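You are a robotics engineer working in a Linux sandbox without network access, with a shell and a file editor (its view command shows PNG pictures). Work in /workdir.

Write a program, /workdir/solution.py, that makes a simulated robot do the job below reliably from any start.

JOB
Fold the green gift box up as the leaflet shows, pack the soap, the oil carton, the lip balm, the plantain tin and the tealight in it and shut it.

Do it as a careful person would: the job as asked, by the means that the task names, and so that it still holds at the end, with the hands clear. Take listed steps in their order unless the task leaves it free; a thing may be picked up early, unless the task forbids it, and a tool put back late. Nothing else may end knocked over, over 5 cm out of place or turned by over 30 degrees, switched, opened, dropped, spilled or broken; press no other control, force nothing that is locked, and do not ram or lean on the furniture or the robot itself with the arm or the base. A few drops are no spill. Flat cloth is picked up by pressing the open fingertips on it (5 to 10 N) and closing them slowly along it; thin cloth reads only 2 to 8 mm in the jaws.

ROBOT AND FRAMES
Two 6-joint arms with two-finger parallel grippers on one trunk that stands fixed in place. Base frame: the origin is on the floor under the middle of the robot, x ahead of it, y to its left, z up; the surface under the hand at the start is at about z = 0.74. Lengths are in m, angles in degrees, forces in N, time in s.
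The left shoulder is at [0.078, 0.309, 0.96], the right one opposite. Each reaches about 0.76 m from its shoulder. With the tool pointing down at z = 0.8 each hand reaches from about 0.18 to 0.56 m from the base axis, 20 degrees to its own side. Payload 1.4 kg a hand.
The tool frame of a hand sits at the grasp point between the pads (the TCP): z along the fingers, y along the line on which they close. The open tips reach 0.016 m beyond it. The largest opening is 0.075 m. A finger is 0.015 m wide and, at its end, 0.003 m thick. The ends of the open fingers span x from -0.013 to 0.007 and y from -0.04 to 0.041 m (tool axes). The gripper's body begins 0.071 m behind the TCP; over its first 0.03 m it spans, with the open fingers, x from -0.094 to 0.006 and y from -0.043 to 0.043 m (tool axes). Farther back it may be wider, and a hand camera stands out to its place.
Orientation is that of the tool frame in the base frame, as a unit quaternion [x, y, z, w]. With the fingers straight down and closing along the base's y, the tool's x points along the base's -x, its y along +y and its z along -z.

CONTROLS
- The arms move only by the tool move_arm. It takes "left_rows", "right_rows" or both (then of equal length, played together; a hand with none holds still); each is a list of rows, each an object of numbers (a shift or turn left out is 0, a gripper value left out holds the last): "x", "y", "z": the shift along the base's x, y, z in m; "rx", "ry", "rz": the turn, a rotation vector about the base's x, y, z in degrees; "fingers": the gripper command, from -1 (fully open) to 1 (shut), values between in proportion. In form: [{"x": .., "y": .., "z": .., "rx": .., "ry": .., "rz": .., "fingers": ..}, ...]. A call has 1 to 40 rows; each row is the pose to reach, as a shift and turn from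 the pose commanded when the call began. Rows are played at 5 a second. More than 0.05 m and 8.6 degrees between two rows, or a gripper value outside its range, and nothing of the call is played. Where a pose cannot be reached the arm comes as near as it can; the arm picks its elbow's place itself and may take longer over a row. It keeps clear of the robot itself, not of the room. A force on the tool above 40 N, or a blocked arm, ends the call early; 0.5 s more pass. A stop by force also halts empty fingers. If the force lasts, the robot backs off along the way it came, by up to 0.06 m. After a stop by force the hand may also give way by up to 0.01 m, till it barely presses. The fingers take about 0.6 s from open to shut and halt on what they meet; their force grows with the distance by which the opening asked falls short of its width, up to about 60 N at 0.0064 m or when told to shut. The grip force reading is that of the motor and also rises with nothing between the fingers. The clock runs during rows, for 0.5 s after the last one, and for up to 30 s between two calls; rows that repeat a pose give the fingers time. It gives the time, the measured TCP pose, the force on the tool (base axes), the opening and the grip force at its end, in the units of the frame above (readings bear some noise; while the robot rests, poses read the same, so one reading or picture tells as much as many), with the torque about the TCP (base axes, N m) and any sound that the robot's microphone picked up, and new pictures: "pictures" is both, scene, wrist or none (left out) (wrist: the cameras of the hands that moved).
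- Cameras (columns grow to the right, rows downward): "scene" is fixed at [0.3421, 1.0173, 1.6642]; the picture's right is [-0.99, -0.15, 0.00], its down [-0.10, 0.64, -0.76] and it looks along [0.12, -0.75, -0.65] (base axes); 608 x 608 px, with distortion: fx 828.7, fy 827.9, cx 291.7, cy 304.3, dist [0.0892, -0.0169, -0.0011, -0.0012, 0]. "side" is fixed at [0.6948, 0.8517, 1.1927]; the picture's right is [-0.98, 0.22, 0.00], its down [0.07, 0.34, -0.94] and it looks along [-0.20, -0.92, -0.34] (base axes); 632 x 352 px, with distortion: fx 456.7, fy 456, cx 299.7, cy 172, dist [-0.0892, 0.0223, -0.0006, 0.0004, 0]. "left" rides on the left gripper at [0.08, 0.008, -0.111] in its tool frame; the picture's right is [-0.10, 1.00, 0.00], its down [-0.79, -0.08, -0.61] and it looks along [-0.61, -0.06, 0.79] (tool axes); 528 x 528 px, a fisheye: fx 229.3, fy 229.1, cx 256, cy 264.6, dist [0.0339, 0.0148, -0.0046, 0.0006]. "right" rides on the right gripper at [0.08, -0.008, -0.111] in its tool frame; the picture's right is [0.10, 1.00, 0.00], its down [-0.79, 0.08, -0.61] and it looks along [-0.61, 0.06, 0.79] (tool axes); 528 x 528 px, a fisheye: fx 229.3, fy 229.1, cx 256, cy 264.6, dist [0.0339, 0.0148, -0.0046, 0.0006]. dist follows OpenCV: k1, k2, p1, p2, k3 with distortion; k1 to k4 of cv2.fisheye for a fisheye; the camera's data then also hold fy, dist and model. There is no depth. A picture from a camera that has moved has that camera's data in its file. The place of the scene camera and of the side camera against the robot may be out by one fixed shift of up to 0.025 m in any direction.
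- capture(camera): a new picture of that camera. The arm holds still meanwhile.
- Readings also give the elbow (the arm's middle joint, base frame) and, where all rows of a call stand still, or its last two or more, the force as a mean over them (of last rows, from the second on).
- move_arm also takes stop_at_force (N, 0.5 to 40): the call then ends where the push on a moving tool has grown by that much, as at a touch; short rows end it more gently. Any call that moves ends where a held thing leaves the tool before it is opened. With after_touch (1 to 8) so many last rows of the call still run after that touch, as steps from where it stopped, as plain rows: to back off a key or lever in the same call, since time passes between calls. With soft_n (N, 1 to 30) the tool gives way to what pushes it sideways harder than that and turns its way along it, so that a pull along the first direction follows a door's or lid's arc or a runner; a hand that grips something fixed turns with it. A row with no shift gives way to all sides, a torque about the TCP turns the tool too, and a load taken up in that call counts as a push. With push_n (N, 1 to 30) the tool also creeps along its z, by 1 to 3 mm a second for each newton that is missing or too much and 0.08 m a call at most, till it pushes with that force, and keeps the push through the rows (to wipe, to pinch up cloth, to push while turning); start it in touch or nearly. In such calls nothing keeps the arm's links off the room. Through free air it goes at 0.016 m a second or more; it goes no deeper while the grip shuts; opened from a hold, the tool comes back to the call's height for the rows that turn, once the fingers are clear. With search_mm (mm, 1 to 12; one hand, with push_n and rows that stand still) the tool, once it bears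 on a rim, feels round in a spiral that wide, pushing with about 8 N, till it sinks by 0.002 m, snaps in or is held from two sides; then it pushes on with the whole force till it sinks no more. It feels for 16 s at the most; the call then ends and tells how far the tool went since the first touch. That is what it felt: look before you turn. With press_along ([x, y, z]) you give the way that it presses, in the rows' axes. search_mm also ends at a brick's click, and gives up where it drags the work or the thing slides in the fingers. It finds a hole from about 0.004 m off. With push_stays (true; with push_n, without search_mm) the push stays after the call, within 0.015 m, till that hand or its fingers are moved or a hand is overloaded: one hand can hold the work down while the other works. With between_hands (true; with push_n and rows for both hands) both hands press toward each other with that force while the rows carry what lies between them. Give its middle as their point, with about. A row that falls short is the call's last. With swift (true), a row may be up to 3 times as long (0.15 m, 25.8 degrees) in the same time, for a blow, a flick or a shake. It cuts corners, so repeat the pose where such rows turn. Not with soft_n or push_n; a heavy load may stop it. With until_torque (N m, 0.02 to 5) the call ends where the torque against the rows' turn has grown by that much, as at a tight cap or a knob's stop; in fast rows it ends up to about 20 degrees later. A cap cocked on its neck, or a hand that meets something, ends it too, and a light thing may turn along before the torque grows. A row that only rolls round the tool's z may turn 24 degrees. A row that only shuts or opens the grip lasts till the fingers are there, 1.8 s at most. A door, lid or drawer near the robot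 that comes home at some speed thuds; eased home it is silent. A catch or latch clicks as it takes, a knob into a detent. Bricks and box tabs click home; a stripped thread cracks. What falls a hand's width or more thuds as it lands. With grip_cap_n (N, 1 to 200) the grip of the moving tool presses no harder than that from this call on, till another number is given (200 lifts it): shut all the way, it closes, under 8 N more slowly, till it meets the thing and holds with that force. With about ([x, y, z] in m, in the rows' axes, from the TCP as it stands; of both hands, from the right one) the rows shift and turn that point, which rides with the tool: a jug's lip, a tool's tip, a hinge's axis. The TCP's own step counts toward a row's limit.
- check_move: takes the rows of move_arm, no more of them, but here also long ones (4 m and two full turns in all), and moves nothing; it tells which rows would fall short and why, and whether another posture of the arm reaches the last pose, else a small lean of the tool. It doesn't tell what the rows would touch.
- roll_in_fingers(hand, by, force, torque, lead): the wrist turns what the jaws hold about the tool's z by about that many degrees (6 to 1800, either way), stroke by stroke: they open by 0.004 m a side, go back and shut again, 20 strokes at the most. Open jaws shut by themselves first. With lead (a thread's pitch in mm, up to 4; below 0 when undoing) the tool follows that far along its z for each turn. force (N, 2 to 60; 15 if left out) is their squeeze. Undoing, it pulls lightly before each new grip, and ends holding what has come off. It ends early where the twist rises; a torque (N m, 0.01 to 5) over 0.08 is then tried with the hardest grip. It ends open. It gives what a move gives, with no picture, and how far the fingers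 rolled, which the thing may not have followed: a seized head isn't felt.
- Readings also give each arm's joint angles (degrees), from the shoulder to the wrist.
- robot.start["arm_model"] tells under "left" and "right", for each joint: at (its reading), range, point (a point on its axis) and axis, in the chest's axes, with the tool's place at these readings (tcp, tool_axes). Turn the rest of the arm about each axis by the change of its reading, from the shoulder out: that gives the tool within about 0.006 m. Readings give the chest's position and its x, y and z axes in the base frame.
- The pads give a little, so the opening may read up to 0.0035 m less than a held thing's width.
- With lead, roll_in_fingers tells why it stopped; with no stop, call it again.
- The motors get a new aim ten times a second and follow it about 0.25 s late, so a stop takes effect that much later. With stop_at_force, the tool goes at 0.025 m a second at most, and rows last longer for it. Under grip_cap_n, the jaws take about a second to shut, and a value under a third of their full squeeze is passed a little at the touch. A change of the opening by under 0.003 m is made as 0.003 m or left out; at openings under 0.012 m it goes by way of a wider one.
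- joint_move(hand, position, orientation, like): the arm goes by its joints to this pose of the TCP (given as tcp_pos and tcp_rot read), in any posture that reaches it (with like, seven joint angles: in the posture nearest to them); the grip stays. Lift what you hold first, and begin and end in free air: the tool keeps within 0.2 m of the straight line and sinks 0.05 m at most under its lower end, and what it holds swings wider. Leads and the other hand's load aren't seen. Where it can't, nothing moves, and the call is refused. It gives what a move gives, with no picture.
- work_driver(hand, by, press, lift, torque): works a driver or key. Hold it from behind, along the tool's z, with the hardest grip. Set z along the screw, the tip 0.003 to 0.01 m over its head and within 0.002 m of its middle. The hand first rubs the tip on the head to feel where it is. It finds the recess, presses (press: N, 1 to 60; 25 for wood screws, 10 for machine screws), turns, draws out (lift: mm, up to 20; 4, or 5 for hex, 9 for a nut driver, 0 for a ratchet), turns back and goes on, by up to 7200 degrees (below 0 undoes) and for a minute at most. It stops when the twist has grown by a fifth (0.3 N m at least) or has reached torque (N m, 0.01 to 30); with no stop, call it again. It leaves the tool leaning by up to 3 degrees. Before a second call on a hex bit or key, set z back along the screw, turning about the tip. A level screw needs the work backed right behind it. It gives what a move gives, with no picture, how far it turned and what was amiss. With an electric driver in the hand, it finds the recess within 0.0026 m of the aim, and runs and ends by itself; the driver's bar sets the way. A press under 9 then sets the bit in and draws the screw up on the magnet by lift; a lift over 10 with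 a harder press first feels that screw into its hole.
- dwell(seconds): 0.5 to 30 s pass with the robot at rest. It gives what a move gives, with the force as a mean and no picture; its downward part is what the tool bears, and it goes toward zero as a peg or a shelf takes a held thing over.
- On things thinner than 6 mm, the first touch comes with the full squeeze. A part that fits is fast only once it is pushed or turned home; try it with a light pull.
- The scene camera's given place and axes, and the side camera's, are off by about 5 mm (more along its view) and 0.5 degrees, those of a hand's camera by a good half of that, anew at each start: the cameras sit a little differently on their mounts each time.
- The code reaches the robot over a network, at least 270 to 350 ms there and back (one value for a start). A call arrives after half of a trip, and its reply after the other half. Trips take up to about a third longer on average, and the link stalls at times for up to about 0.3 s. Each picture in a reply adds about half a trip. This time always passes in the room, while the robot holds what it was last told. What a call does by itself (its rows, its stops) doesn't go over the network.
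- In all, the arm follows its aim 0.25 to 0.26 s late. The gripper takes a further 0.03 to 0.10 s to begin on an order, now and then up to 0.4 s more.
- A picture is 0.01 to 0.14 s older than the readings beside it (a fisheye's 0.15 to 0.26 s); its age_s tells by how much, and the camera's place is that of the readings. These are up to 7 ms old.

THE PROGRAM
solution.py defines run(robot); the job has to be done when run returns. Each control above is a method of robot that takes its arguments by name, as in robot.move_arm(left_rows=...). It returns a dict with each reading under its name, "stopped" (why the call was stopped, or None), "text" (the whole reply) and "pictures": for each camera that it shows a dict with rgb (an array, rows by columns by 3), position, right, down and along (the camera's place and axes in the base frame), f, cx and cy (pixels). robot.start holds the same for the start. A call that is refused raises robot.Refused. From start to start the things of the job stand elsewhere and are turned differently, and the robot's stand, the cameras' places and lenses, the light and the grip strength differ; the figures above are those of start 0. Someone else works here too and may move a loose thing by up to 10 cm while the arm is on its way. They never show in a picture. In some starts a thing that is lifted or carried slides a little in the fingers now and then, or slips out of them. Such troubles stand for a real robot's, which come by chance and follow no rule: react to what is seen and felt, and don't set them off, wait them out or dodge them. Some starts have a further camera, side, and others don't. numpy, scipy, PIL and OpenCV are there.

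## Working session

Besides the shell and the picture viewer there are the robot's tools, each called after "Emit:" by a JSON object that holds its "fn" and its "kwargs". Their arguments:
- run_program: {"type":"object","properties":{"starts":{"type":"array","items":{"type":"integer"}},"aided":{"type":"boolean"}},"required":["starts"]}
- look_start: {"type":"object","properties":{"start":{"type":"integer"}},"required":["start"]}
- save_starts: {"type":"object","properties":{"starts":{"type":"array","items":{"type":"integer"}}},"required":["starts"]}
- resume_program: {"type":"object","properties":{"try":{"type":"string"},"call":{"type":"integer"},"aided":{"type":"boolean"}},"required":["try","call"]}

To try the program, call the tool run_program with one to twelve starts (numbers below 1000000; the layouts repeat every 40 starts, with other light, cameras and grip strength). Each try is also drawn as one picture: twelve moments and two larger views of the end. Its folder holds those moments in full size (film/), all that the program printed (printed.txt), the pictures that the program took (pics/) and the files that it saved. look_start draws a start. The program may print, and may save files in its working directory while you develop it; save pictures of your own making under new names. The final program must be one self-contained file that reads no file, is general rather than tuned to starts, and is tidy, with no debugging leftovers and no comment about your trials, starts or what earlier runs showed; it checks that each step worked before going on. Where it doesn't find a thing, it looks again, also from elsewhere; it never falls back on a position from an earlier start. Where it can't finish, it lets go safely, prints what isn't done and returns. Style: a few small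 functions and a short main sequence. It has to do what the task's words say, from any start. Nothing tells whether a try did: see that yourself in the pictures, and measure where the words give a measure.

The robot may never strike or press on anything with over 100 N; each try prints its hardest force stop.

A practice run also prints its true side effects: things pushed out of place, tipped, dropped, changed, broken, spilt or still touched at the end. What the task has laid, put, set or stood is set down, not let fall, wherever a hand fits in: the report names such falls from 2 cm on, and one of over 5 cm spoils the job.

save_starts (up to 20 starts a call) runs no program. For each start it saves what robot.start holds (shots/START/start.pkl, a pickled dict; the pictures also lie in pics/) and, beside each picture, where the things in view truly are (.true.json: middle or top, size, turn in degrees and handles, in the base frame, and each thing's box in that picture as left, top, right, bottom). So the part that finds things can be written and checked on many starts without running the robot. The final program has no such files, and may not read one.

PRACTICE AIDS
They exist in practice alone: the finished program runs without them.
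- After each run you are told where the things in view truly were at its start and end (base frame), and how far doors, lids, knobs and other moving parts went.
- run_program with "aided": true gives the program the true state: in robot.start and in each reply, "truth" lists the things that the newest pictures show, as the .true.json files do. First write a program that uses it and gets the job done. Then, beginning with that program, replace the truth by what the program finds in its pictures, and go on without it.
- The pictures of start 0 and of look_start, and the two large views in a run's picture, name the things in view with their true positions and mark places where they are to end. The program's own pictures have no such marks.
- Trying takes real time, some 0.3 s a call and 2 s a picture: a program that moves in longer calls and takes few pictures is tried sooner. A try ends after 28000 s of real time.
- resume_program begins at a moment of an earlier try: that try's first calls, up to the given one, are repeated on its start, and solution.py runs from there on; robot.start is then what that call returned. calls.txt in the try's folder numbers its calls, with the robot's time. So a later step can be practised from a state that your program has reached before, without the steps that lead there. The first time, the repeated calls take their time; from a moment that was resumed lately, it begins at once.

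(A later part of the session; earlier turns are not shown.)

```bash
cd /workdir; cat steps.py; cat solution.py
```

```text
from work import *
import json
def resync(b,h):
    b.cmd[h]=read(b.r,h); b.load[h]=np.zeros(6); b.ff[h]=np.zeros(6); b.w[h]=.075
    for k in range(3):
        try: b.note(b.robot.move_arm(**{h+'_rows':[dict(z=z,fingers=-1) for z in (.01,.025,.045,.06)]},pictures='none',grip_cap_n=200))
        except b.robot.Refused as e: say('refused',str(e)[:80])
        if b.r[h+'_tcp_pos'][2]>.82: break
    T=pose([0,0,.005])@read(b.r,h)
    b.note(b.robot.joint_move(hand=h,position=T[:3,3].tolist(),orientation=Rot.from_matrix(T[:3,:3]).as_quat().tolist())); b.cmd[h]=T; b.goal[h]=b.now(h)
def grip(B,mid,head,cs,beta):
    out=Rz(head)@[1,0,0]
    def A(x,z,phi,w,side,Ni=0,No=0,H=0,ask=None):
        R=frame(head,cs,beta,phi); tp=lambda g:R.T@(Rz(head)@Ry(-phi)@[g*w/2,0,0])+[-0.002,0,TIP]
        p=(B@[*(np.array([*mid,z])+out*x),1])[:3]; Rw=B[:3,:3]@R; T=pose(p-Rw@tp(side),Rw)
        return T,w if ask is None else ask,Way(T,w,Ni,tp(-1))[2]+Way(T,w,B[:3,:3]@(-H*out-[0,0,No]),tp(1))[2]
    return A
def first_lift(b,h,A,L,d=.006,N=17,No=13,lean=45):
    w=L+d; p0=-np.degrees(CARD/w); x=L-.003; xa=x-w
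    b.run(h,A(L+.006,.02,-9,w,1),A(L+.006,.008,-9,w,1),step=.012,hold=0,grip_cap_n=200); b.settle(h,1)
    b.run(h,A(L+.006,.004,-9,w,1),A(L+.006,0,-9,w,1),A(L+.006,0,-9,w,1,0,3),*[A(y,0,-9,w,1,0,3,2) for y in (L+.003,L,x)],A(x,0,-6,w,1,0,3),A(x,0,p0,w,1,0,3),A(x,0,p0,w,1,N*.55,No),hold=0); b.w[h]=0
    b.run(h,A(xa,CARD,p0,w,-1,N*.55,No,ask=0),hold=1,grip_cap_n=8)
    b.run(h,A(xa,CARD,p0,w,-1,N,0,ask=0),*[A(xa,CARD,p,w-.002,-1,N,ask=0) for p in np.linspace(p0,lean,8)[1:]],turn=8,hold=1)
    tell(b,h,' lift w%.1f g%.1f'%(b.r[h+'_width']*1e3,b.r[h+'_gripper_force'])); b.w[h]=b.r[h+'_width']
    return xa
def squash(b,h,A,L,th,top,N=18,lean=45):
    s=L*sind(th); d=min(.068-L*cosd(th),.9*L); w0=min(.075,d+L*cosd(th)+.012); a=lambda phi,w,n=N,z=CARD:A(-d,z,phi,w,-1,n)
    b.run(h,a(0,w0,0,s+.015),a(0,w0,0,.011),step=.012,hold=0,grip_cap_n=200); b.settle(h,1)
    ways=[a(0,w0,0,.007),a(0,w0,0),a(0,w0,2),a(0,w0)]
    for phi in np.linspace(0,lean,8):
        rho=np.degrees(np.arcsin(min((s+d*sind(phi))/L,1))); ways.append(a(phi,d*cosd(phi)+L*cosd(rho)-.002))
    w1=d*cosd(lean)+L*cosd(rho)-.002; w2,t=gap_at(d,L,lean,top)
    b.run(h,*ways,*[a(lean,w) for w in np.linspace(w1,w2,7)[1:]],turn=8,hold=2,grip_cap_n=10)
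    tell(b,h,' squash d%.0f to%d w%.1f/%.1f g%.1f'%(d*1e3,t,b.r[h+'_width']*1e3,w2*1e3,b.r[h+'_gripper_force']))
    return -d
def crease(b,name,rest=85,top=165,lean=45):
    _,head,L,_=CREASES[name]; _,h,mid,cs,beta,r=best_stroke(b.B,b.ang,name,lean); say('plan',name,h,mid,cs,beta,round(r))
    if r<3: return
    if b.goal[OTHER[h]][2,3]<.93: park(b,OTHER[h])
    travel(b,h,anchor(b.B,mid,head,cs,beta)(.025,0,.075,z=.05),hold=2,pic='wrist')
    for k in range(8):
        see(b,h); th=b.ang[name]+(b.ang['top'] if name=='inner' else 0); tell(b,h,' rest')
        if th>=rest: return
        A=grip(b.B.copy(),mid,head,cs,beta)
        try:
            xa=first_lift(b,h,A,L) if th<9 else squash(b,h,A,L,th,top)
            b.run(h,A(xa,CARD,lean,.075,-1,12),A(xa,CARD,lean-8,.075,-1,4),A(xa,.008,20,.075,-1),A(xa,.02,10,.075,-1),A(-.03,L+.015,0,.075,-1),turn=8,hold=2,pic='wrist',grip_cap_n=200)
        except Exception as e:
            say('fail',str(e)[:60],str(b.r['stopped'])[:60]); resync(b,h); travel(b,h,A(-.03,L+.015,0,.075,-1),hold=2,pic='wrist')
def best_stroke(B,ang,name,lean=45):
    mid,head,L,span=CREASES[name]; best=(-999,); O=standing(B,ang,[name,'fear'+name[-1],'bear'+name[-1]] if 'side' in name else [name])
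    for h,cs,beta,o in itertools.product(HANDS,(1,-1),range(-40,41,10),(-span,-span/2,0,span/2,span) if span>.03 else (-span,0,span)):
        if beta*cs>-25:
            m=np.array(mid)+(Rz(head)@[0,o,0])[:2]; A=grip(B,m,head,cs,beta)
            r,S=sweep(h,[A(L+.006,0,-9,L+.006,1),A(L+.006,.02,-9,L+.006,1),A(-.025,.06,0,.075,-1),A(-.006,CARD,lean,.075,-1),A(-.04,CARD,lean,.015,-1)])
            if r>0: r=min(r,apart(S,O)+15)
            s=min(r,30)-abs(beta)*.2-abs(o)*60
            if s>best[0]: best=(s,h,m,cs,beta,r)
    return best
def finger(B,head,cs,beta):
    """ways with the inner (side -1) or outer (+1) fingertip at a point of the box, the tool leaning inward by phi"""
    def A(p,phi,w,side=-1,F=(0,0,0)):
        R=frame(head,cs,beta,phi); tip=R.T@(Rz(head)@Ry(-phi)@[side*w/2,0,0])+[-0.002,0,TIP]
        return tip_way((B@[*p,1])[:3],B[:3,:3]@R,w,B[:3,:3]@F,tip)
    return A
def holds(h,B,spots,O):
    out=[]
    for s,tilt,turn,roll in itertools.product(spots,(0,15,30,42),(-35,0,35),(-60,0,60)):
        p=(B@[*s,CARD,1])[:3]; R=toward(h,p,tilt,turn,roll); m,S=sweep(h,[tip_way(p,R,0)])
        if m>5: out.append((min(m,apart(S,O)+15),S,(s,R),abs(tilt-15)*.05+abs(roll)*.02+abs(turn)*.02+max(0,.3-np.linalg.norm((p-SH[h])[:2]))*200))
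    return out
def pair(B,works,spots,O,enough=25):
    best=(-999,); H={}; W=[]
    for h,ways,cost,label in works:
        m,S=sweep(h,ways)
        if m>0: W.append((min(m,enough)-cost,m,S,h,cost,label))
    for top,m,S,h,cost,label in sorted(W,key=lambda x:-x[0]):
        if top<=best[0]: break
        if h not in H: H[h]=holds(OTHER[h],B,spots,O)
        for mh,Sh,hold,ch in H[h]:
            if min(m,mh,enough)-cost-ch<=best[0]: continue
            g=apart(S,Sh); s=min(m,mh,g,enough)-cost-ch
            if s>best[0]: best=(s,h,label,hold,(round(m),round(mh),round(g)))
    return best
def ear_ways(B,name,cs,beta,phi,z=.025,r=.03):
    g,s=(1 if name[-1]=='+' else -1),(1 if name[0]=='f' else -1); A=finger(B,90-90*g,cs,beta)
    at=lambda x,y,z,w:A((g*(.1015+x),s*(.0632+y),z),phi,w)
    ways=[at(.024,r,.07,0),at(.024,r,z,0),at(.008,r,z,0)]
    for e in (20,40,60,80,100,120,135):
        x=-r*sind(e)+.005*cosd(e); ways.append(at(x,r*cosd(e)+.005*sind(e),z,max(0,.016-x)))
    return ways+[at(-.014,-.026,z,.016)]*2,[at(-.03,-.026,z+.005,.045),at(-.035,-.026,.075,.05)]
def ear(b,name):
    s=1 if name[0]=='f' else -1
    works=[(h,[W[k] for k in (0,1,6,10)],abs(beta)*.15+abs(phi)*.5,(cs,beta,phi)) for h,cs,beta,phi in itertools.product(HANDS,(1,-1),range(-40,41,10),(-10,0,10,20)) if beta*cs>-25 for W in [ear_ways(b.B,name,cs,beta,phi)[0]]]
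    _,h,label,spot,m=pair(b.B,works,[(u,-s*v) for u in (-.05,0,.05) for v in (.045,.09)],standing(b.B,b.ang)); say('plan',name,h,label,spot[0],m); o=OTHER[h]
    hold(b,o,spot,14,safe=.08)
    travel(b,h,ear_ways(b.B,name,*label)[0][0],.075,hold=2,pic='wrist'); see(b,h); W,up=ear_ways(b.B.copy(),name,*label)
    b.run(h,*W[1:],step=.01,hold=8,grip_cap_n=20); tell(b,h,name); b.run(h,*up,step=.012,hold=0,grip_cap_n=200); tell(b,h,' rest')
    park(b,h,.08); release(b,o,.08); park(b,o,.08)
def roll_ways(B,cs,beta,u=0):
    A=finger(B,90,cs,beta); at=lambda v,z,phi,w=0,F=(0,0,0):A((u,v/1e3,z/1e3),phi,w/1e3,-1,F)
    return ([at(182,70,-30),at(182,12,-35),at(180,4,-35)],[at(168,4,-35),at(162,10,-35),at(150,25,-35),at(130,48,-32),at(105,68,-25),at(80,78,-15),at(60,80,-8,20)],
            [at(42,72,0,40),at(33,53,0,45)],[at(35,40,0,36),at(43,28,0,27)],[at(52,21,0,18),at(58,19,0,8),at(59,19,0,0)],[at(48,22,0,30),at(48,75,0,30)])
def front(b):
    works=[(h,[W[0][0],W[0][2],W[1][3],W[1][-1],W[2][-1],W[4][-1]],abs(beta)*.2+abs(u)*100,(cs,beta,u)) for h,cs,beta,u in itertools.product(HANDS,(1,-1),range(-40,41,10),(-.03,0,.03)) if beta*cs>-25 for W in [roll_ways(b.B,cs,beta,u)]]
    _,h,label,spot,m=pair(b.B,works,[(u,v) for u in (-.04,0,.04) for v in (-.05,-.09)],standing(b.B,b.ang)); say('plan front',h,label,spot[0],m); o=OTHER[h]
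    hold(b,o,spot,18,safe=.08)
    travel(b,h,roll_ways(b.B,*label)[0][0],.07,hold=2,pic='wrist'); see(b,h); W=roll_ways(b.B.copy(),*label)
    b.run(h,*W[0][1:],step=.012,hold=0); b.settle(h,1)
    for w in W[1:]: b.run(h,*w,step=.012,hold=2,grip_cap_n=30,pic='scene'); tell(b,h,'roll w%.1f g%.1f'%(b.r[h+'_width']*1e3,b.r[h+'_gripper_force']))
    park(b,h,.08); release(b,o,.08); park(b,o,.08)
def pinch(B,panel,point,head,cs):
    """ways that keep the fingertips at a point of a panel; the tool points along head in the flat blank, turned by tau"""
    def A(ang,w,tau=0,back=0,ask=None):
        R=Rz(head+tau)@np.array([[0,0,1],[-cs,0,0],[0,-cs,0]])
        T=B@panel_poses(ang)[panel]@pose(np.array([*point,CARD/2])-R@[-0.002,0,TIP+back],R)
        return T,w,np.zeros(6)
    return A
def ear_ways(B,name,cs,ta,tb,e0=0):
    g,s=(1 if name[-1]=='+' else -1),(1 if name[0]=='f' else -1); A=pinch(B,name,(g*.131,s*.095),90+90*g,cs)
    at=lambda e,w=0,back=0,th=86:A({name:e,'side'+name[-1]:th},w,ta*cosd(e)+tb*sind(e),back)
    return [at(e0,.035,.045),at(e0,.035),at(e0,.01),at(e0)],[at(e,th=np.interp(e,[20,90],[84,88])) for e in np.linspace(e0,158,14)],[at(150,.012),at(150,.012,.05)]
def ear_plan(B,ang,name):
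    s=1 if name[0]=='f' else -1; works=[]
    for h,cs,ta,tb in itertools.product(HANDS,(1,-1),(-30,-15,0,15,30),(-30,-15,0,15,30)):
        W=ear_ways(B,name,cs,ta,tb); works.append((h,[W[0][0],*W[1][::3],W[1][-1],W[2][-1]],np.hypot(ta,tb)*.2,(cs,ta,tb)))
    return pair(B,works,[(u,-s*v) for u in (-.05,0,.05) for v in (.045,.09)],standing(B,ang))
def ear(b,name):
    _,h,label,spot,m=ear_plan(b.B,b.ang,name); say('plan',name,h,label,spot[0],m); o=OTHER[h]
    hold(b,o,spot,14,safe=.08)
    travel(b,h,ear_ways(b.B,name,*label)[0][0],.075,hold=2,pic='wrist'); see(b,h); grab,turn,up=ear_ways(b.B.copy(),name,*label,b.ang[name])
    b.run(h,*grab[1:],step=.012,hold=2,grip_cap_n=15); tell(b,h,name+' w%.1f'%(b.r[h+'_width']*1e3))
    b.run(h,*turn[:5],turn=8,hold=0); tell(b,h,' turn')
    b.run(h,*turn[5:],turn=8,hold=7); tell(b,h,' turn'); b.run(h,*up,step=.012,hold=0,grip_cap_n=200); tell(b,h,' rest')
    park(b,h,.08); release(b,o,.08); park(b,o,.08)
def raise_ways(B,cs,tau,u):
    A=pinch(B,'inner',(u,.152),-90,cs); at=lambda f,i,w=0,back=0:A({'front':f,'inner':i},w,tau,back)
    return [at(0,45,.05,.07),at(0,45,.05),at(0,45,.015),at(0,45)],[at(f,i) for f,i in ((0,45),(15,38),(30,32),(45,28),(60,25),(75,23),(92,20))],[at(80,20,.02),at(70,20,.05),at(70,20,.05,.04)]
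def roll_ways(B,cs,beta,u=0):
    A=finger(B,90,cs,beta); at=lambda v,z,phi,w=0,F=(0,0,0):A((u,v/1e3,z/1e3),phi,w/1e3,-1,F)
    return ([at(150,110,-30),at(140,48,-35)],[at(125,55,-35),at(105,68,-28),at(80,78,-18),at(60,80,-8,20)],
            [at(42,72,0,40),at(33,53,0,45)],[at(35,40,0,36),at(43,28,0,27)],[at(52,21,0,18),at(58,19,0,8),at(59,19,0,0)],[at(48,22,0,30),at(48,75,0,30)])
def front_plans(B,ang):
    works=[(h,[W[0][0],W[0][1],W[1][3],W[1][-1],W[2][-1]],abs(tau)*.2+abs(u)*100,(cs,tau,u)) for h,cs,tau,u in itertools.product(HANDS,(1,-1),range(-40,41,10),(-.04,0,.04)) for W in [raise_ways(B,cs,tau,u)]]
    spots=[(u,v) for u in (-.05,0,.05) for v in (-.03,-.05)]; one=pair(B,works,spots,standing(B,ang))
    works=[(h,[*W[0],W[1][1],W[1][-1],W[2][-1],W[4][-1]],abs(beta)*.2+abs(u)*100,(cs,beta,u)) for h,cs,beta,u in itertools.product(HANDS,(1,-1),range(-40,41,10),(-.03,0,.03)) if beta*cs>-25 for W in [roll_ways(B,cs,beta,u)]]
    return one,pair(B,works,[(u,v) for u in (-.05,0,.05) for v in (-.05,-.09)],standing(B,ang))
def front_up(b):
    _,h,label,spot,m=front_plans(b.B,b.ang)[0]; say('plan front',h,label,spot[0],m); o=OTHER[h]
    hold(b,o,spot,16,safe=.08)
    travel(b,h,raise_ways(b.B,*label)[0][0],.06,hold=2,pic='wrist'); see(b,h); grab,turn,up=raise_ways(b.B.copy(),*label)
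    b.run(h,*grab[1:],step=.012,hold=2,grip_cap_n=15); tell(b,h,'pinch w%.1f'%(b.r[h+'_width']*1e3))
    b.run(h,*turn[:4],step=.012,hold=0); tell(b,h,' turn')
    b.run(h,*turn[4:],step=.012,hold=7,pic='scene'); tell(b,h,' turn'); b.run(h,*up,step=.012,hold=0,grip_cap_n=200); tell(b,h,' rest')
    park(b,h,.12); release(b,o,.08); park(b,o,.08)
def front_roll(b):
    _,h,label,spot,m=front_plans(b.B,b.ang)[1]; say('plan roll',h,label,spot[0],m); o=OTHER[h]
    hold(b,o,spot,18,safe=.08)
    travel(b,h,roll_ways(b.B,*label)[0][0],.11,hold=2,pic='wrist'); see(b,h); W=roll_ways(b.B.copy(),*label)
    b.run(h,*W[0][1:],step=.012,hold=0)
    for w in W[1:]: b.run(h,*w,step=.012,hold=2,grip_cap_n=30,pic='scene'); tell(b,h,'roll w%.1f g%.1f'%(b.r[h+'_width']*1e3,b.r[h+'_gripper_force']))
    park(b,h,.08); release(b,o,.08); park(b,o,.08)
def ear_ways(B,name,cs,ta,tb,e0=0,top=105):
    g,s=(1 if name[-1]=='+' else -1),(1 if name[0]=='f' else -1); A=pinch(B,name,(g*.131,s*.095),90+90*g,cs)
    at=lambda e,w=0,back=0,th=86:A({name:e,'side'+name[-1]:th},w,ta*cosd(e)+tb*sind(e),back)
    return [at(e0,.035,.045),at(e0,.035),at(e0,.01),at(e0)],[at(e,th=np.interp(e,[20,90],[84,88])) for e in np.linspace(e0,top,10)],[at(top-15,.016),at(top-20,.016,.04)]
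def nip_ways(B,name,cs,beta,phi,z=.03,r=.034):
    g,s=(1 if name[-1]=='+' else -1),(1 if name[0]=='f' else -1); A=finger(B,90-90*g,cs,beta)
    at=lambda x,y,z,w:A((g*(.1015+x),s*(.0632+y),z),phi,w)
    ways=[at(-.03,.045,.075,.05),at(-.03,.045,z,.05)]+[at(-r*sind(e),r*cosd(e),z,.016+r*sind(e)) for e in (60,80,100,115)]
    return ways+[at(-.024,-.022,z,.03),at(-.014,-.026,z,.016),at(-.012,-.026,z,.014)],[at(-.03,-.026,z+.005,.045),at(-.035,-.026,.075,.05)]
def ear_plan(B,ang,name):
    s=1 if name[0]=='f' else -1; works=[]; O=standing(B,ang); spots=[(u,-s*v) for u in (-.05,0,.05) for v in (.045,.09)]
    for h in HANDS:
        nips=[(min(sweep(h,[W[k] for k in (0,1,4,8)])[0],25)-abs(beta)*.15-abs(phi)*.5,(cs,beta,phi),[W[k] for k in (0,8)]) for cs,beta,phi in itertools.product((1,-1),range(-40,41,10),(-10,0,10,20)) if beta*cs>-25 for W in [nip_ways(B,name,cs,beta,phi)[0]]]
        m,nip,N=max(nips,key=lambda x:x[0])
        for cs,ta,tb in itertools.product((1,-1),(-30,-15,0,15,30),(-30,-15,0,15,30)):
            W=ear_ways(B,name,cs,ta,tb); works.append((h,[W[0][0],*W[1][::3],W[2][-1],*N],np.hypot(ta,tb)*.2+(25-m)*.5,((cs,ta,tb),nip)))
    return pair(B,works,spots,O)
def ear(b,name):
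    _,h,(label,nip),spot,m=ear_plan(b.B,b.ang,name); say('plan',name,h,label,nip,spot[0],m); o=OTHER[h]
    hold(b,o,spot,14,safe=.08)
    travel(b,h,ear_ways(b.B,name,*label)[0][0],.075,hold=2,pic='wrist'); see(b,h); grab,turn,up=ear_ways(b.B.copy(),name,*label,b.ang[name])
    b.run(h,*grab[1:],step=.012,hold=2,grip_cap_n=15); tell(b,h,name+' w%.1f'%(b.r[h+'_width']*1e3))
    b.run(h,*turn[:4],turn=8,hold=0); tell(b,h,' turn')
    b.run(h,*turn[4:],turn=8,hold=2); tell(b,h,' turn'); b.run(h,*up,step=.012,hold=0,grip_cap_n=200); tell(b,h,' rest')
    travel(b,h,nip_ways(b.B,name,*nip)[0][0],.07,hold=2,pic='wrist'); see(b,h); W,up=nip_ways(b.B.copy(),name,*nip)
    b.run(h,*W[1:5],step=.01,hold=0,grip_cap_n=20); tell(b,h,' push')
    b.run(h,*W[5:],step=.01,hold=8); tell(b,h,' nip'); b.run(h,*up,step=.012,hold=0,grip_cap_n=200); tell(b,h,' rest')
    park(b,h,.08); release(b,o,.08); park(b,o,.08)
import sys; sys.path.insert(0,'/workdir')
from steps import *
def run(robot): start(robot,exp)
def exp(b):
    h,o='left','right'; p=(b.B@[.05,-.09,CARD,1])[:3]
    hold(b,o,((.05,-.09),toward(o,p,15)),14,safe=.08)
    A=finger(b.B,180,1,0); travel(b,h,A((-.125,.1,.07),0,0),.075,hold=2,pic='wrist'); see(b,h); A=finger(b.B.copy(),180,1,0)
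    for phi,w,side,z,r in ((0,0,-1,.025,.045),(-12,.05,1,.008,.05)):
        at=lambda x,z:A((-.1015-x,.0632+r,z),phi,w,side)
        b.run(h,at(.024,.07),at(.024,z),step=.012,hold=0); S=[]
        for x in np.arange(.016,-.017,-.004):
            b.run(h,at(x,z),hold=1); S.append('%.0f: %.1f %.1f |'%(-101.5-b.tip(h,(-.002,0,TIP))[0],b.ang['side-'],b.ang['fear-']))
        say(*S); b.run(h,at(.024,z),at(.024,.07),step=.012,hold=0); tell(b,h,'rest')
    W=roll_ways(b.B.copy(),-1,0); travel(b,h,W[0][0],.07,hold=2,pic='wrist'); see(b,h); b.run(h,*W[0][1:],step=.012,hold=0); A=finger(b.B.copy(),90,-1,0)
    for v,z in ((168,4),(160,5),(153,10),(147,20),(140,32),(130,48),(118,60),(105,68),(80,78)):
        b.run(h,A((0,v/1e3,z/1e3),-35,0),hold=1,step=.01); say(b.tip(h),[b.ang[k] for k in ('front','top','inner')])
```

```bash
cd /workdir; cat plan.py work.py kin.py
```

```text
from lib import *
import itertools
OTHER={'left':'right','right':'left'}
def sind(a): return np.sin(np.radians(a))
def cosd(a): return np.cos(np.radians(a))
def hand_points(w):
    """corners of the fingers' bases, the body and the camera, in the tool frame"""
    return np.array([[x,g*(w*500+26),-55] for g in (1,-1) for x in (6,-88)]+[[x,y,-71] for x in (-94,6) for y in (-43,43)]+[[100,0,-100]])/1e3
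BALLS=[(1,(0,0,.13),.045),(2,(.03,0,.04),.05),(2,(.11,0,.06),.04),(2,(.18,0,.06),.04),(3,(0,0,0),.065),(3,(0,0,-.037),.065),(4,(0,0,0),.065),
       (5,(-.044,0,-.11),.035),(5,(-.07,.025,-.07),.025),(5,(-.07,-.025,-.07),.025),(5,(-.015,.025,-.07),.025),(5,(-.015,-.025,-.07),.025),(5,(.03,0,-.12),.015),(5,(.08,0,-.115),.025)]
def balls(h,q,w):
    F=frames(h,q); B=BALLS+[(5,(x,g*(w/2+t),z),t) for g in (1,-1) for x,z,t in ((-.003,.008,.006),(-.012,-.018,.012),(-.012,-.045,.016),(-.06,-.045,.016))]
    return np.array([[*(F[k][:3,:3]@p+F[k][:3,3]),r] for k,p,r in B])
def apart(A,B): return (np.linalg.norm(A[:,None,:3]-B[:,:3],axis=2)-A[:,3:]-B[:,3]).min()*1e3
def room(h,T,w):
    """the least margin of a pose (degrees to a joint's end, mm to the table or the trunk), and the arm's shape"""
    q,m=ik(h,T)
    if m<0: return m,None
    P=hand_points(w)@T[:3,:3].T+T[:3,3]; S=balls(h,q,w); hi=S[4:][S[4:,2]>0.83]
    return min(m*2,(P[:,2].min()-TABLE-0.005)*1e3,(hi[:,0]-hi[:,3]-0.145).min()*1e3),S
def sweep(h,ways):
    m,Ss=99,[]
    for T,w,_ in ways:
        r,S=room(h,T,w); m=min(m,r)
        if S is None: return m,None
        Ss.append(S)
    return m,np.vstack(Ss)
def toward(h,p,tilt,turn=0,roll=0):
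    """tool rotation that points down and, by tilt, away from the arm's shoulder"""
    a=np.degrees(np.arctan2(*(np.array(p[:2])-SH[h][:2])[::-1]))
    return Rz(a+turn)@Ry(-tilt)@Rz(roll)@D
def tip_way(p,R,w,F=0,tip=(-0.002,0,TIP)): return Way(pose(p-R@tip,R),w,F,tip)
def holds(h,B,spots):
    out=[]
    for s,tilt,turn,roll in itertools.product(spots,(15,30,42),(-35,0,35),(-60,0,60)):
        p=(B@[*s,CARD,1])[:3]; R=toward(h,p,tilt,turn,roll); m,S=sweep(h,[tip_way(p,R,0)])
        if m>5: out.append((m,S,(s,R),tilt*.05+abs(roll)*.02+abs(turn)*.02))
    return out
def pair(B,works,spots,enough=25):
    """works: (hand, key poses, cost, label). Gives the best of them with a place for the other hand to hold"""
    best=(-999,); H={}; W=[]
    for h,ways,cost,label in works:
        m,S=sweep(h,ways)
        if m>0: W.append((min(m,enough)-cost,m,S,h,cost,label))
    for top,m,S,h,cost,label in sorted(W,key=lambda x:-x[0]):
        if top<=best[0]: break
        if h not in H: H[h]=holds(OTHER[h],B,spots)
        for mh,Sh,hold,ch in H[h]:
            g=apart(S,Sh); s=min(m,mh,g,enough)-cost-ch
            if s>best[0]: best=(s,h,label,hold,(round(m),round(mh),round(g)))
    return best
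def frame(head,cs,beta,phi): return Rz(head)@Ry(-phi)@Rx(beta)@Rz(90*cs)@D
def pusher(B,mid,head,cs,beta,gamma=5):
    out=Rz(head)@[1,0,0]
    def A(x,z,w,N=0,H=0,g=gamma):
        R=frame(head,cs,beta,-g); tip=R.T@(Rz(head)@Ry(g)@[w/2,0,0])+[-0.002,0,TIP]
        return tip_way((B@[*(np.array([*mid,z])+out*x),1])[:3],B[:3,:3]@R,w,B[:3,:3]@(-H*out-[0,0,N]),tip)
    return A
def fold_works(B,mid,head,L,span):
    for h,cs,beta,o in itertools.product(HANDS,(1,-1),range(-40,41,10),(-span,0,span)):
        if beta*cs>-25:
            m=np.array(mid)+(Rz(head)@[0,o,0])[:2]; A=pusher(B,m,head,cs,beta)
            yield h,[A(L+.01,0,.075),A(L+.01,.04,.075),A(-.03,.012,.035)],abs(beta)*.1+abs(o)*60,(m,cs,beta)
FLOOR=[(u,v) for u in (-.04,0,.04) for v in (-.05,.05)]
if __name__=='__main__':
    import sys,time; sys.path.insert(0,'/tmp')
    from lay import L as LAY
    for s,T in enumerate(LAY):
        b=T['green gift box']; B=pose([*b['centre'][:2],.74],Rz(b['yaw']-180)); t=time.time(); o=[]
        for mid,head,L,span,spots in (((-.1015,0),180,.0476,.04,FLOOR),((.1015,0),0,.0476,.04,FLOOR),((0,-.2386),-90,.0374,.06,[(u,-.135) for u in (-.07,0,.07)])):
            r=pair(B,fold_works(B,mid,head,L,span),spots)
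            o.append('%4d'%r[0]+(' %s%+d b%3d %-15s'%(r[1][0],*r[2][1:],str(r[4]).replace(' ','')) if len(r)>1 else ' '*25))
        print('%2d %.2f %5.2f %3d'%(s,*b['centre'][:2],b['yaw']%360-180),*o,'%.1f'%(time.time()-t))
from plan import *
import os
START=int(os.getcwd().split('start')[-1]) if 'start' in os.getcwd() else 0
def tips(b,h):
    w=b.r[h+'_width']; return [b.tip(h,(-0.002,g*w/2,TIP)) for g in (1,-1)]
def tell(b,h,tag):
    A,C=tips(b,h); say(b.n,'t%d'%b.r['time'],tag,h[0],A,C if b.r[h+'_width']>.004 else '','F',np.round(b.r[h+'_ft_force']),b.box['centre'][:2],b.box['yaw'],b.box['tilt'],' '.join('%s=%d'%(k,round(v)) for k,v in b.ang.items() if abs(v)>0.7))
def see(b,h): b.look(h,b.r['pictures'][h])
def home(h):
    g=1 if h=='left' else -1
    return pose([0.28,g*0.45,0.96],Rz(g*30)@D)
def lowest(T,w): return (np.r_[hand_points(w),[[0,w/2,TIP],[0,-w/2,TIP]]]@T[2,:3]+T[2,3]).min()-TABLE
def raised(T,w,safe): return pose([0,0,max(0,safe-lowest(T,w))])@T
def route(h,A,Z,w,safe):
    """poses from A to Z by the joints, lifted over the box"""
    qa,qz=(ik(h,raised(T,w,safe))[0] for T in (A,Z)); n=int(abs(qa-qz).max()/5)+2
    return [raised(fk(h,qa+t*(qz-qa)),w,safe) for t in np.linspace(0,1,n)]+[Z]
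def travel(b,h,way,safe=0.07,**kw):
    w=max(way[1],b.w[h]); P=route(h,b.goal[h],way[0],w,safe); o=OTHER[h]
    S=balls(o,ik(o,b.goal[o])[0],b.w[o]); g=min(apart(balls(h,ik(h,T)[0],w),S) for T in P)
    if g<8: say('travel gap',h,round(g))
    b.run(h,Way(P[0],b.w[h]),*[Way(T,way[1]) for T in P[1:]],step=0.045,turn=8,**kw)
def park(b,h,safe=.07): travel(b,h,Way(home(h),0.075),safe,hold=0)
def hold(b,h,spot,N=15,safe=.07,w=0):
    s,R=spot; p=(b.B@[*s,CARD,1])[:3]; A=lambda z,N=0:tip_way(p+[0,0,z],R,w,N)
    travel(b,h,A(safe),safe,hold=2,pic='wrist'); see(b,h)
    b.run(h,A(.03),A(.02),A(.012),A(.007),A(.003),A(0),A(0,2),A(0,5),A(0,9),A(0,N),hold=0); tell(b,h,'hold')
def release(b,h,safe=.07):
    T,w=b.goal[h],b.w[h]
    b.run(h,*[Way(pose([0,0,z])@T,w) for z in (0,.005,.012,.025,safe)],hold=0)
def flip(b,h,label,head,L,top=160,H=8,safe=.07,dbg=False):
    mid,cs,beta=label; B=b.B.copy(); A=pusher(B,mid,head,cs,beta); W=.06
    travel(b,h,A(L+.01,.035,W),safe,hold=2,pic='wrist'); see(b,h); A=pusher(b.B.copy(),mid,head,cs,beta)
    b.run(h,A(L+.008,.008,W),step=.008,hold=0); b.settle(h,2)
    b.run(h,A(L+.008,.004,W),A(L+.008,0,W),A(L+.008,0,W,3),A(L+.008,0,W,6),*[A(x,0,W,6) for x in (L+.005,L+.002)],A(L,0,W,6,1),A(L,0,W,6,H/2),A(L,0,W,6,H),A(L,0,W,3,H),hold=1); tell(b,h,'edge')
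    def arc(th):
        under=np.interp(th,[35,90],[0,.017]); f=np.interp(th,[25,50],[1,0])
        if th<=90: return A(L*cosd(th)+.0014*sind(th),L*sind(th)-under,W,-1.5*f*min(1,th/6),H*f)
        r=L-.017; return A(r*cosd(th)+.0014*sind(th),r*sind(th)+.0014*(1-cosd(th)),np.interp(th,[90,120],[W,.035]))
    ths=[0,2,4,6,9,12,16,20,25,30,35,40,45,52,60,70,80,90,*np.linspace(100,top,7)]
    for part in ([ths[:6],ths[6:10],ths[10:14],ths[14:]] if dbg else [ths]):
        b.run(h,*map(arc,part),hold=1); tell(b,h,'arc%d'%part[-1])
    b.run(h,*map(arc,np.linspace(top,90,6)),A(.012,L-.012,.04),A(.015,L+.02,.04),hold=2,pic='wrist'); tell(b,h,'up')
def fold(b,mid,head,L,span,spots,top=160,**kw):
    r=pair(b.B,fold_works(b.B,mid,head,L,span),spots); _,h,label,spot,m=r; say('plan',h,label,spot[0],m)
    o=OTHER[h]; park(b,h); hold(b,o,spot,22); flip(b,h,label,head,L,top,**kw); park(b,h); release(b,o); park(b,o)
def anchor(B,mid,head,cs,beta):
    """ways with the inner fingertip d inside the crease, the tool leaning inward about it by phi"""
    out=Rz(head)@[1,0,0]
    def A(d,phi,w,N=0,z=CARD,shut=False):
        R=frame(head,cs,beta,phi); tip=R.T@(Rz(head)@Ry(-phi)@[-w/2-.0012,0,0])+[-0.002,0,TIP]
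        T,_,F=tip_way((B@[*(np.array([*mid,z])-out*(d+.0012)),1])[:3],B[:3,:3]@R,w,N,tip)
        return T,0 if shut else w,F
    return A
CREASES={'side-':((-.1015,0),180,.0476,.04),'side+':((.1015,0),0,.0476,.04),'wing-':((-.097,-.19),180,.04,.008),'wing+':((.097,-.19),0,.04,.008),
 'flap':((0,-.2386),-90,.0374,.06),'inner':((0,.1224),90,.0471,.02)}
def best_stroke(B,name,lean=45):
    mid,head,L,span=CREASES[name]; best=(-999,)
    for h,cs,beta,o in itertools.product(HANDS,(1,-1),range(-40,41,10),(-span,0,span)):
        if beta*cs>-25:
            m=np.array(mid)+(Rz(head)@[0,o,0])[:2]; A=anchor(B,m,head,cs,beta)
            r=sweep(h,[A(.012,-4,.07),A(.012,-4,.07,z=.05),A(.012,lean,.06),A(.03,lean,.02)])[0]; s=min(r,35)-abs(beta)*.15-abs(o)*60
            if s>best[0]: best=(s,h,m,cs,beta,r)
    return best
def standing(B,ang,skip=()):
    """points on the edges of the panels that are off the table, as small balls"""
    P=place(stack(B,ang),EI,EP); ok=(P[:,2]>TABLE+.008)&~np.isin(EI,[NAMES.index(n) for n in skip])
    return np.r_[np.c_[P[ok][::2],np.full(ok.sum(),.002)[::2]],[[9,9,9,0]]]
def best_stroke(B,ang,name,lean=45):
    mid,head,L,span=CREASES[name]; best=(-999,); O=standing(B,ang,[name,'fear'+name[-1],'bear'+name[-1]] if 'side' in name else [name])
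    for h,cs,beta,o in itertools.product(HANDS,(1,-1),range(-40,41,10),(-span,-span/2,0,span/2,span) if span>.03 else (-span,0,span)):
        if beta*cs>-25:
            m=np.array(mid)+(Rz(head)@[0,o,0])[:2]; A=anchor(B,m,head,cs,beta)
            r,S=sweep(h,[A(.012,-4,.07),A(.012,-4,.07,z=.05),A(.012,lean,.06),A(.04,35,.02)])
            if r>0: r=min(r,apart(S,O)+15)
            s=min(r,35)-abs(beta)*.15-abs(o)*60
            if s>best[0]: best=(s,h,m,cs,beta,r)
    return best
def gap_at(d,L,phi,top):
    """opening at which the outer fingertip has folded the panel to top, or the panel's edge is near the inner finger"""
    while -L*cosd(top)>d+(L*sind(top)-.0014)*np.tan(np.radians(phi))-.001: top-=1
    return (d*sind(top)+.0014)/sind(top-phi),top
def crease(b,name,rest=85,top=160,cap=8,d0=.018,N=14,lean=45):
    _,head,L,_=CREASES[name]; _,h,mid,cs,beta,r=best_stroke(b.B,b.ang,name,lean); say('plan',name,h,mid,cs,beta,round(r))
    if r<3: return
    if b.goal[OTHER[h]][2,3]<.93: park(b,OTHER[h])
    travel(b,h,anchor(b.B,mid,head,cs,beta)(.015,0,.07,z=.04),hold=2,pic='wrist')
    for k in range(6):
        see(b,h); th=b.ang[name]; tell(b,h,' rest')
        if th>=rest: return
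        A=anchor(b.B.copy(),mid,head,cs,beta); run=L*cosd(th); d=min(.068-run,L+.002,d0 if th<10 else 1); w=min(d+run+(.007 if th<35 else .012),.075); p0=-4 if th<10 else 0
        b.run(h,A(d,p0,w,z=max(.03,L*sind(th)+.015)),A(d,p0,w,z=.011),step=.012,hold=0,grip_cap_n=200); b.settle(h,1)
        down=[A(d,p0,w,z=.007),A(d,p0,w),*[A(d,p0,w,n) for n in (2,4,7,10,N)]]
        if th<35:
            b.run(h,*down,A(d,p0,w-.0031,N),A(d,p0,w-.0062,N),hold=0); b.w[h]=0
            b.run(h,A(d,p0,d+run,N,shut=True),hold=1,grip_cap_n=cap); tell(b,h,' shut w%.1f g%.1f'%(b.r[h+'_width']*1e3,b.r[h+'_gripper_force']))
            b.run(h,*[A(d,p,d+run,N,shut=True) for p in np.linspace(p0,lean,8)[1:]],turn=8,hold=1); phi=lean; b.w[h]=b.r[h+'_width']
        else:
            phi=35; w1=(d+.002)/cosd(phi); w2,t=gap_at(d,L,phi,top)
            b.run(h,*down,*[A(d,phi*s,w+(w1-w)*s,N) for s in np.linspace(0,1,8)[1:]],*[A(d,phi,x,N) for x in np.linspace(w1,w2,8)[1:]],hold=2)
        tell(b,h,' lean w%.1f g%.1f'%(b.r[h+'_width']*1e3,b.r[h+'_gripper_force']))
        b.run(h,A(d,phi,.075,N),A(d,phi*.5,.075,N*.7),A(d,10,.075,0),A(d,5,.075,z=.012),A(d,0,.075,z=L+.02),turn=8,hold=2,pic='wrist',grip_cap_n=200)
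import numpy as np
from scipy.spatial.transform import Rotation as Rot
SH={'left':np.array([0.06,0.3,0.96]),'right':np.array([0.06,-0.3,0.96])}
D=np.diag([-1.,1,-1])
LO=np.array([-148,-88,2,-88,2,-118.]); HI=np.array([173,118,175,88,178,118.])
def Rx(a): a=np.radians(a); c,s=np.cos(a),np.sin(a); return np.array([[1,0,0],[0,c,-s],[0,s,c]])
def Ry(a): a=np.radians(a); c,s=np.cos(a),np.sin(a); return np.array([[c,0,s],[0,1,0],[-s,0,c]])
def Rz(a): a=np.radians(a); c,s=np.cos(a),np.sin(a); return np.array([[c,-s,0],[s,c,0],[0,0,1]])
def pose(p,R=np.eye(3)):
    T=np.eye(4); T[:3,:3]=R; T[:3,3]=p; return T
def frames(h,q):
    g=1 if h=='right' else -1
    R1=Rz(g*q[0]); p2=SH[h]+R1@[0.02,0,0]
    R2=R1@Ry(q[1]); p3=p2+R2@[0,0,0.264]
    R3=R2@Ry(q[2]-90); p4=p3+R3@[0.245,0,0.06]
    R4=R3@Ry(q[3]-90); w=p4+R4@[0,0,-0.074]
    R5=R4@Rx(-g*(q[4]-90)); R6=R5@Rz(-g*q[5])@D
    return [pose(SH[h],R1),pose(p2,R2),pose(p3,R3),pose(p4,R4),pose(w,R5),pose(w+R6@[0.044,0,0.1663],R6)]
def fk(h,q): return frames(h,q)[-1]
def ik(h,T):
    """joint angles and the margin (deg) to the nearest limit; negative if unreachable"""
    g=1 if h=='right' else -1
    R=T[:3,:3]; w=T[:3,3]-R@[0.044,0,0.1663]-SH[h]
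    a=np.degrees(np.arctan2(w[1],w[0])); M=Rz(-a)@R@D
    b=np.degrees(np.arcsin(np.clip(-M[1,2],-1,1))); p=np.degrees(np.arctan2(M[0,2],M[2,2])); c=np.degrees(np.arctan2(M[1,0],M[1,1]))
    r=np.hypot(w[0],w[1])-0.02+0.074*np.sin(np.radians(p)); z=w[2]+0.074*np.cos(np.radians(p))
    L1,L2=0.264,np.hypot(0.245,0.06); d=np.hypot(r,z)
    ce=(d*d-L1*L1-L2*L2)/(2*L1*L2); e=np.arccos(np.clip(ce,-1,1))
    q2=np.degrees(np.arctan2(r,z)-np.arctan2(L2*np.sin(e),L1+L2*np.cos(e))); q3=np.degrees(e+np.arctan2(0.06,0.245))
    q=np.array([g*a,q2,q3,p+180-q2-q3,90-g*b,-g*c])
    m=min((q-LO).min(),(HI-q).min(),(L1+L2-d)*1000)
    return q,m
def q6(q7): return np.delete(np.array(q7,float),2)
if __name__=='__main__':
    import pickle
    np.set_printoptions(precision=4,suppress=True)
    for h,q,p,r in [('left',[-0.8,43.4,0,95.6,45.2,11.2,-4.5],[0.4177,0.1422,0.9],[0.002,0.773,-0.635,0.001]),('right',[41.8,51.9,0,66.2,19.4,120.2,29.3],[0.5491,0.0507,0.8661],[-0.004,0.905,0.006,0.426])]:
        print(fk(h,q6(q))[:3,3],p,ik(h,pose(p,Rot.from_quat(r).as_matrix())),q)
def jac(h,q,tip=(0,0,0)):
    F=frames(h,q); g=1 if h=='right' else -1; p=(F[-1]@[*tip,1])[:3]
    ax=[g*F[0][:3,2],F[1][:3,1],F[2][:3,1],F[3][:3,1],-g*F[4][:3,0],-g*F[4][:3,2]]; at=[F[0],F[1],F[2],F[3],F[4],F[4]]
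    return np.array([np.r_[np.cross(a,p-T[:3,3]),a] for a,T in zip(ax,at)]).T
```

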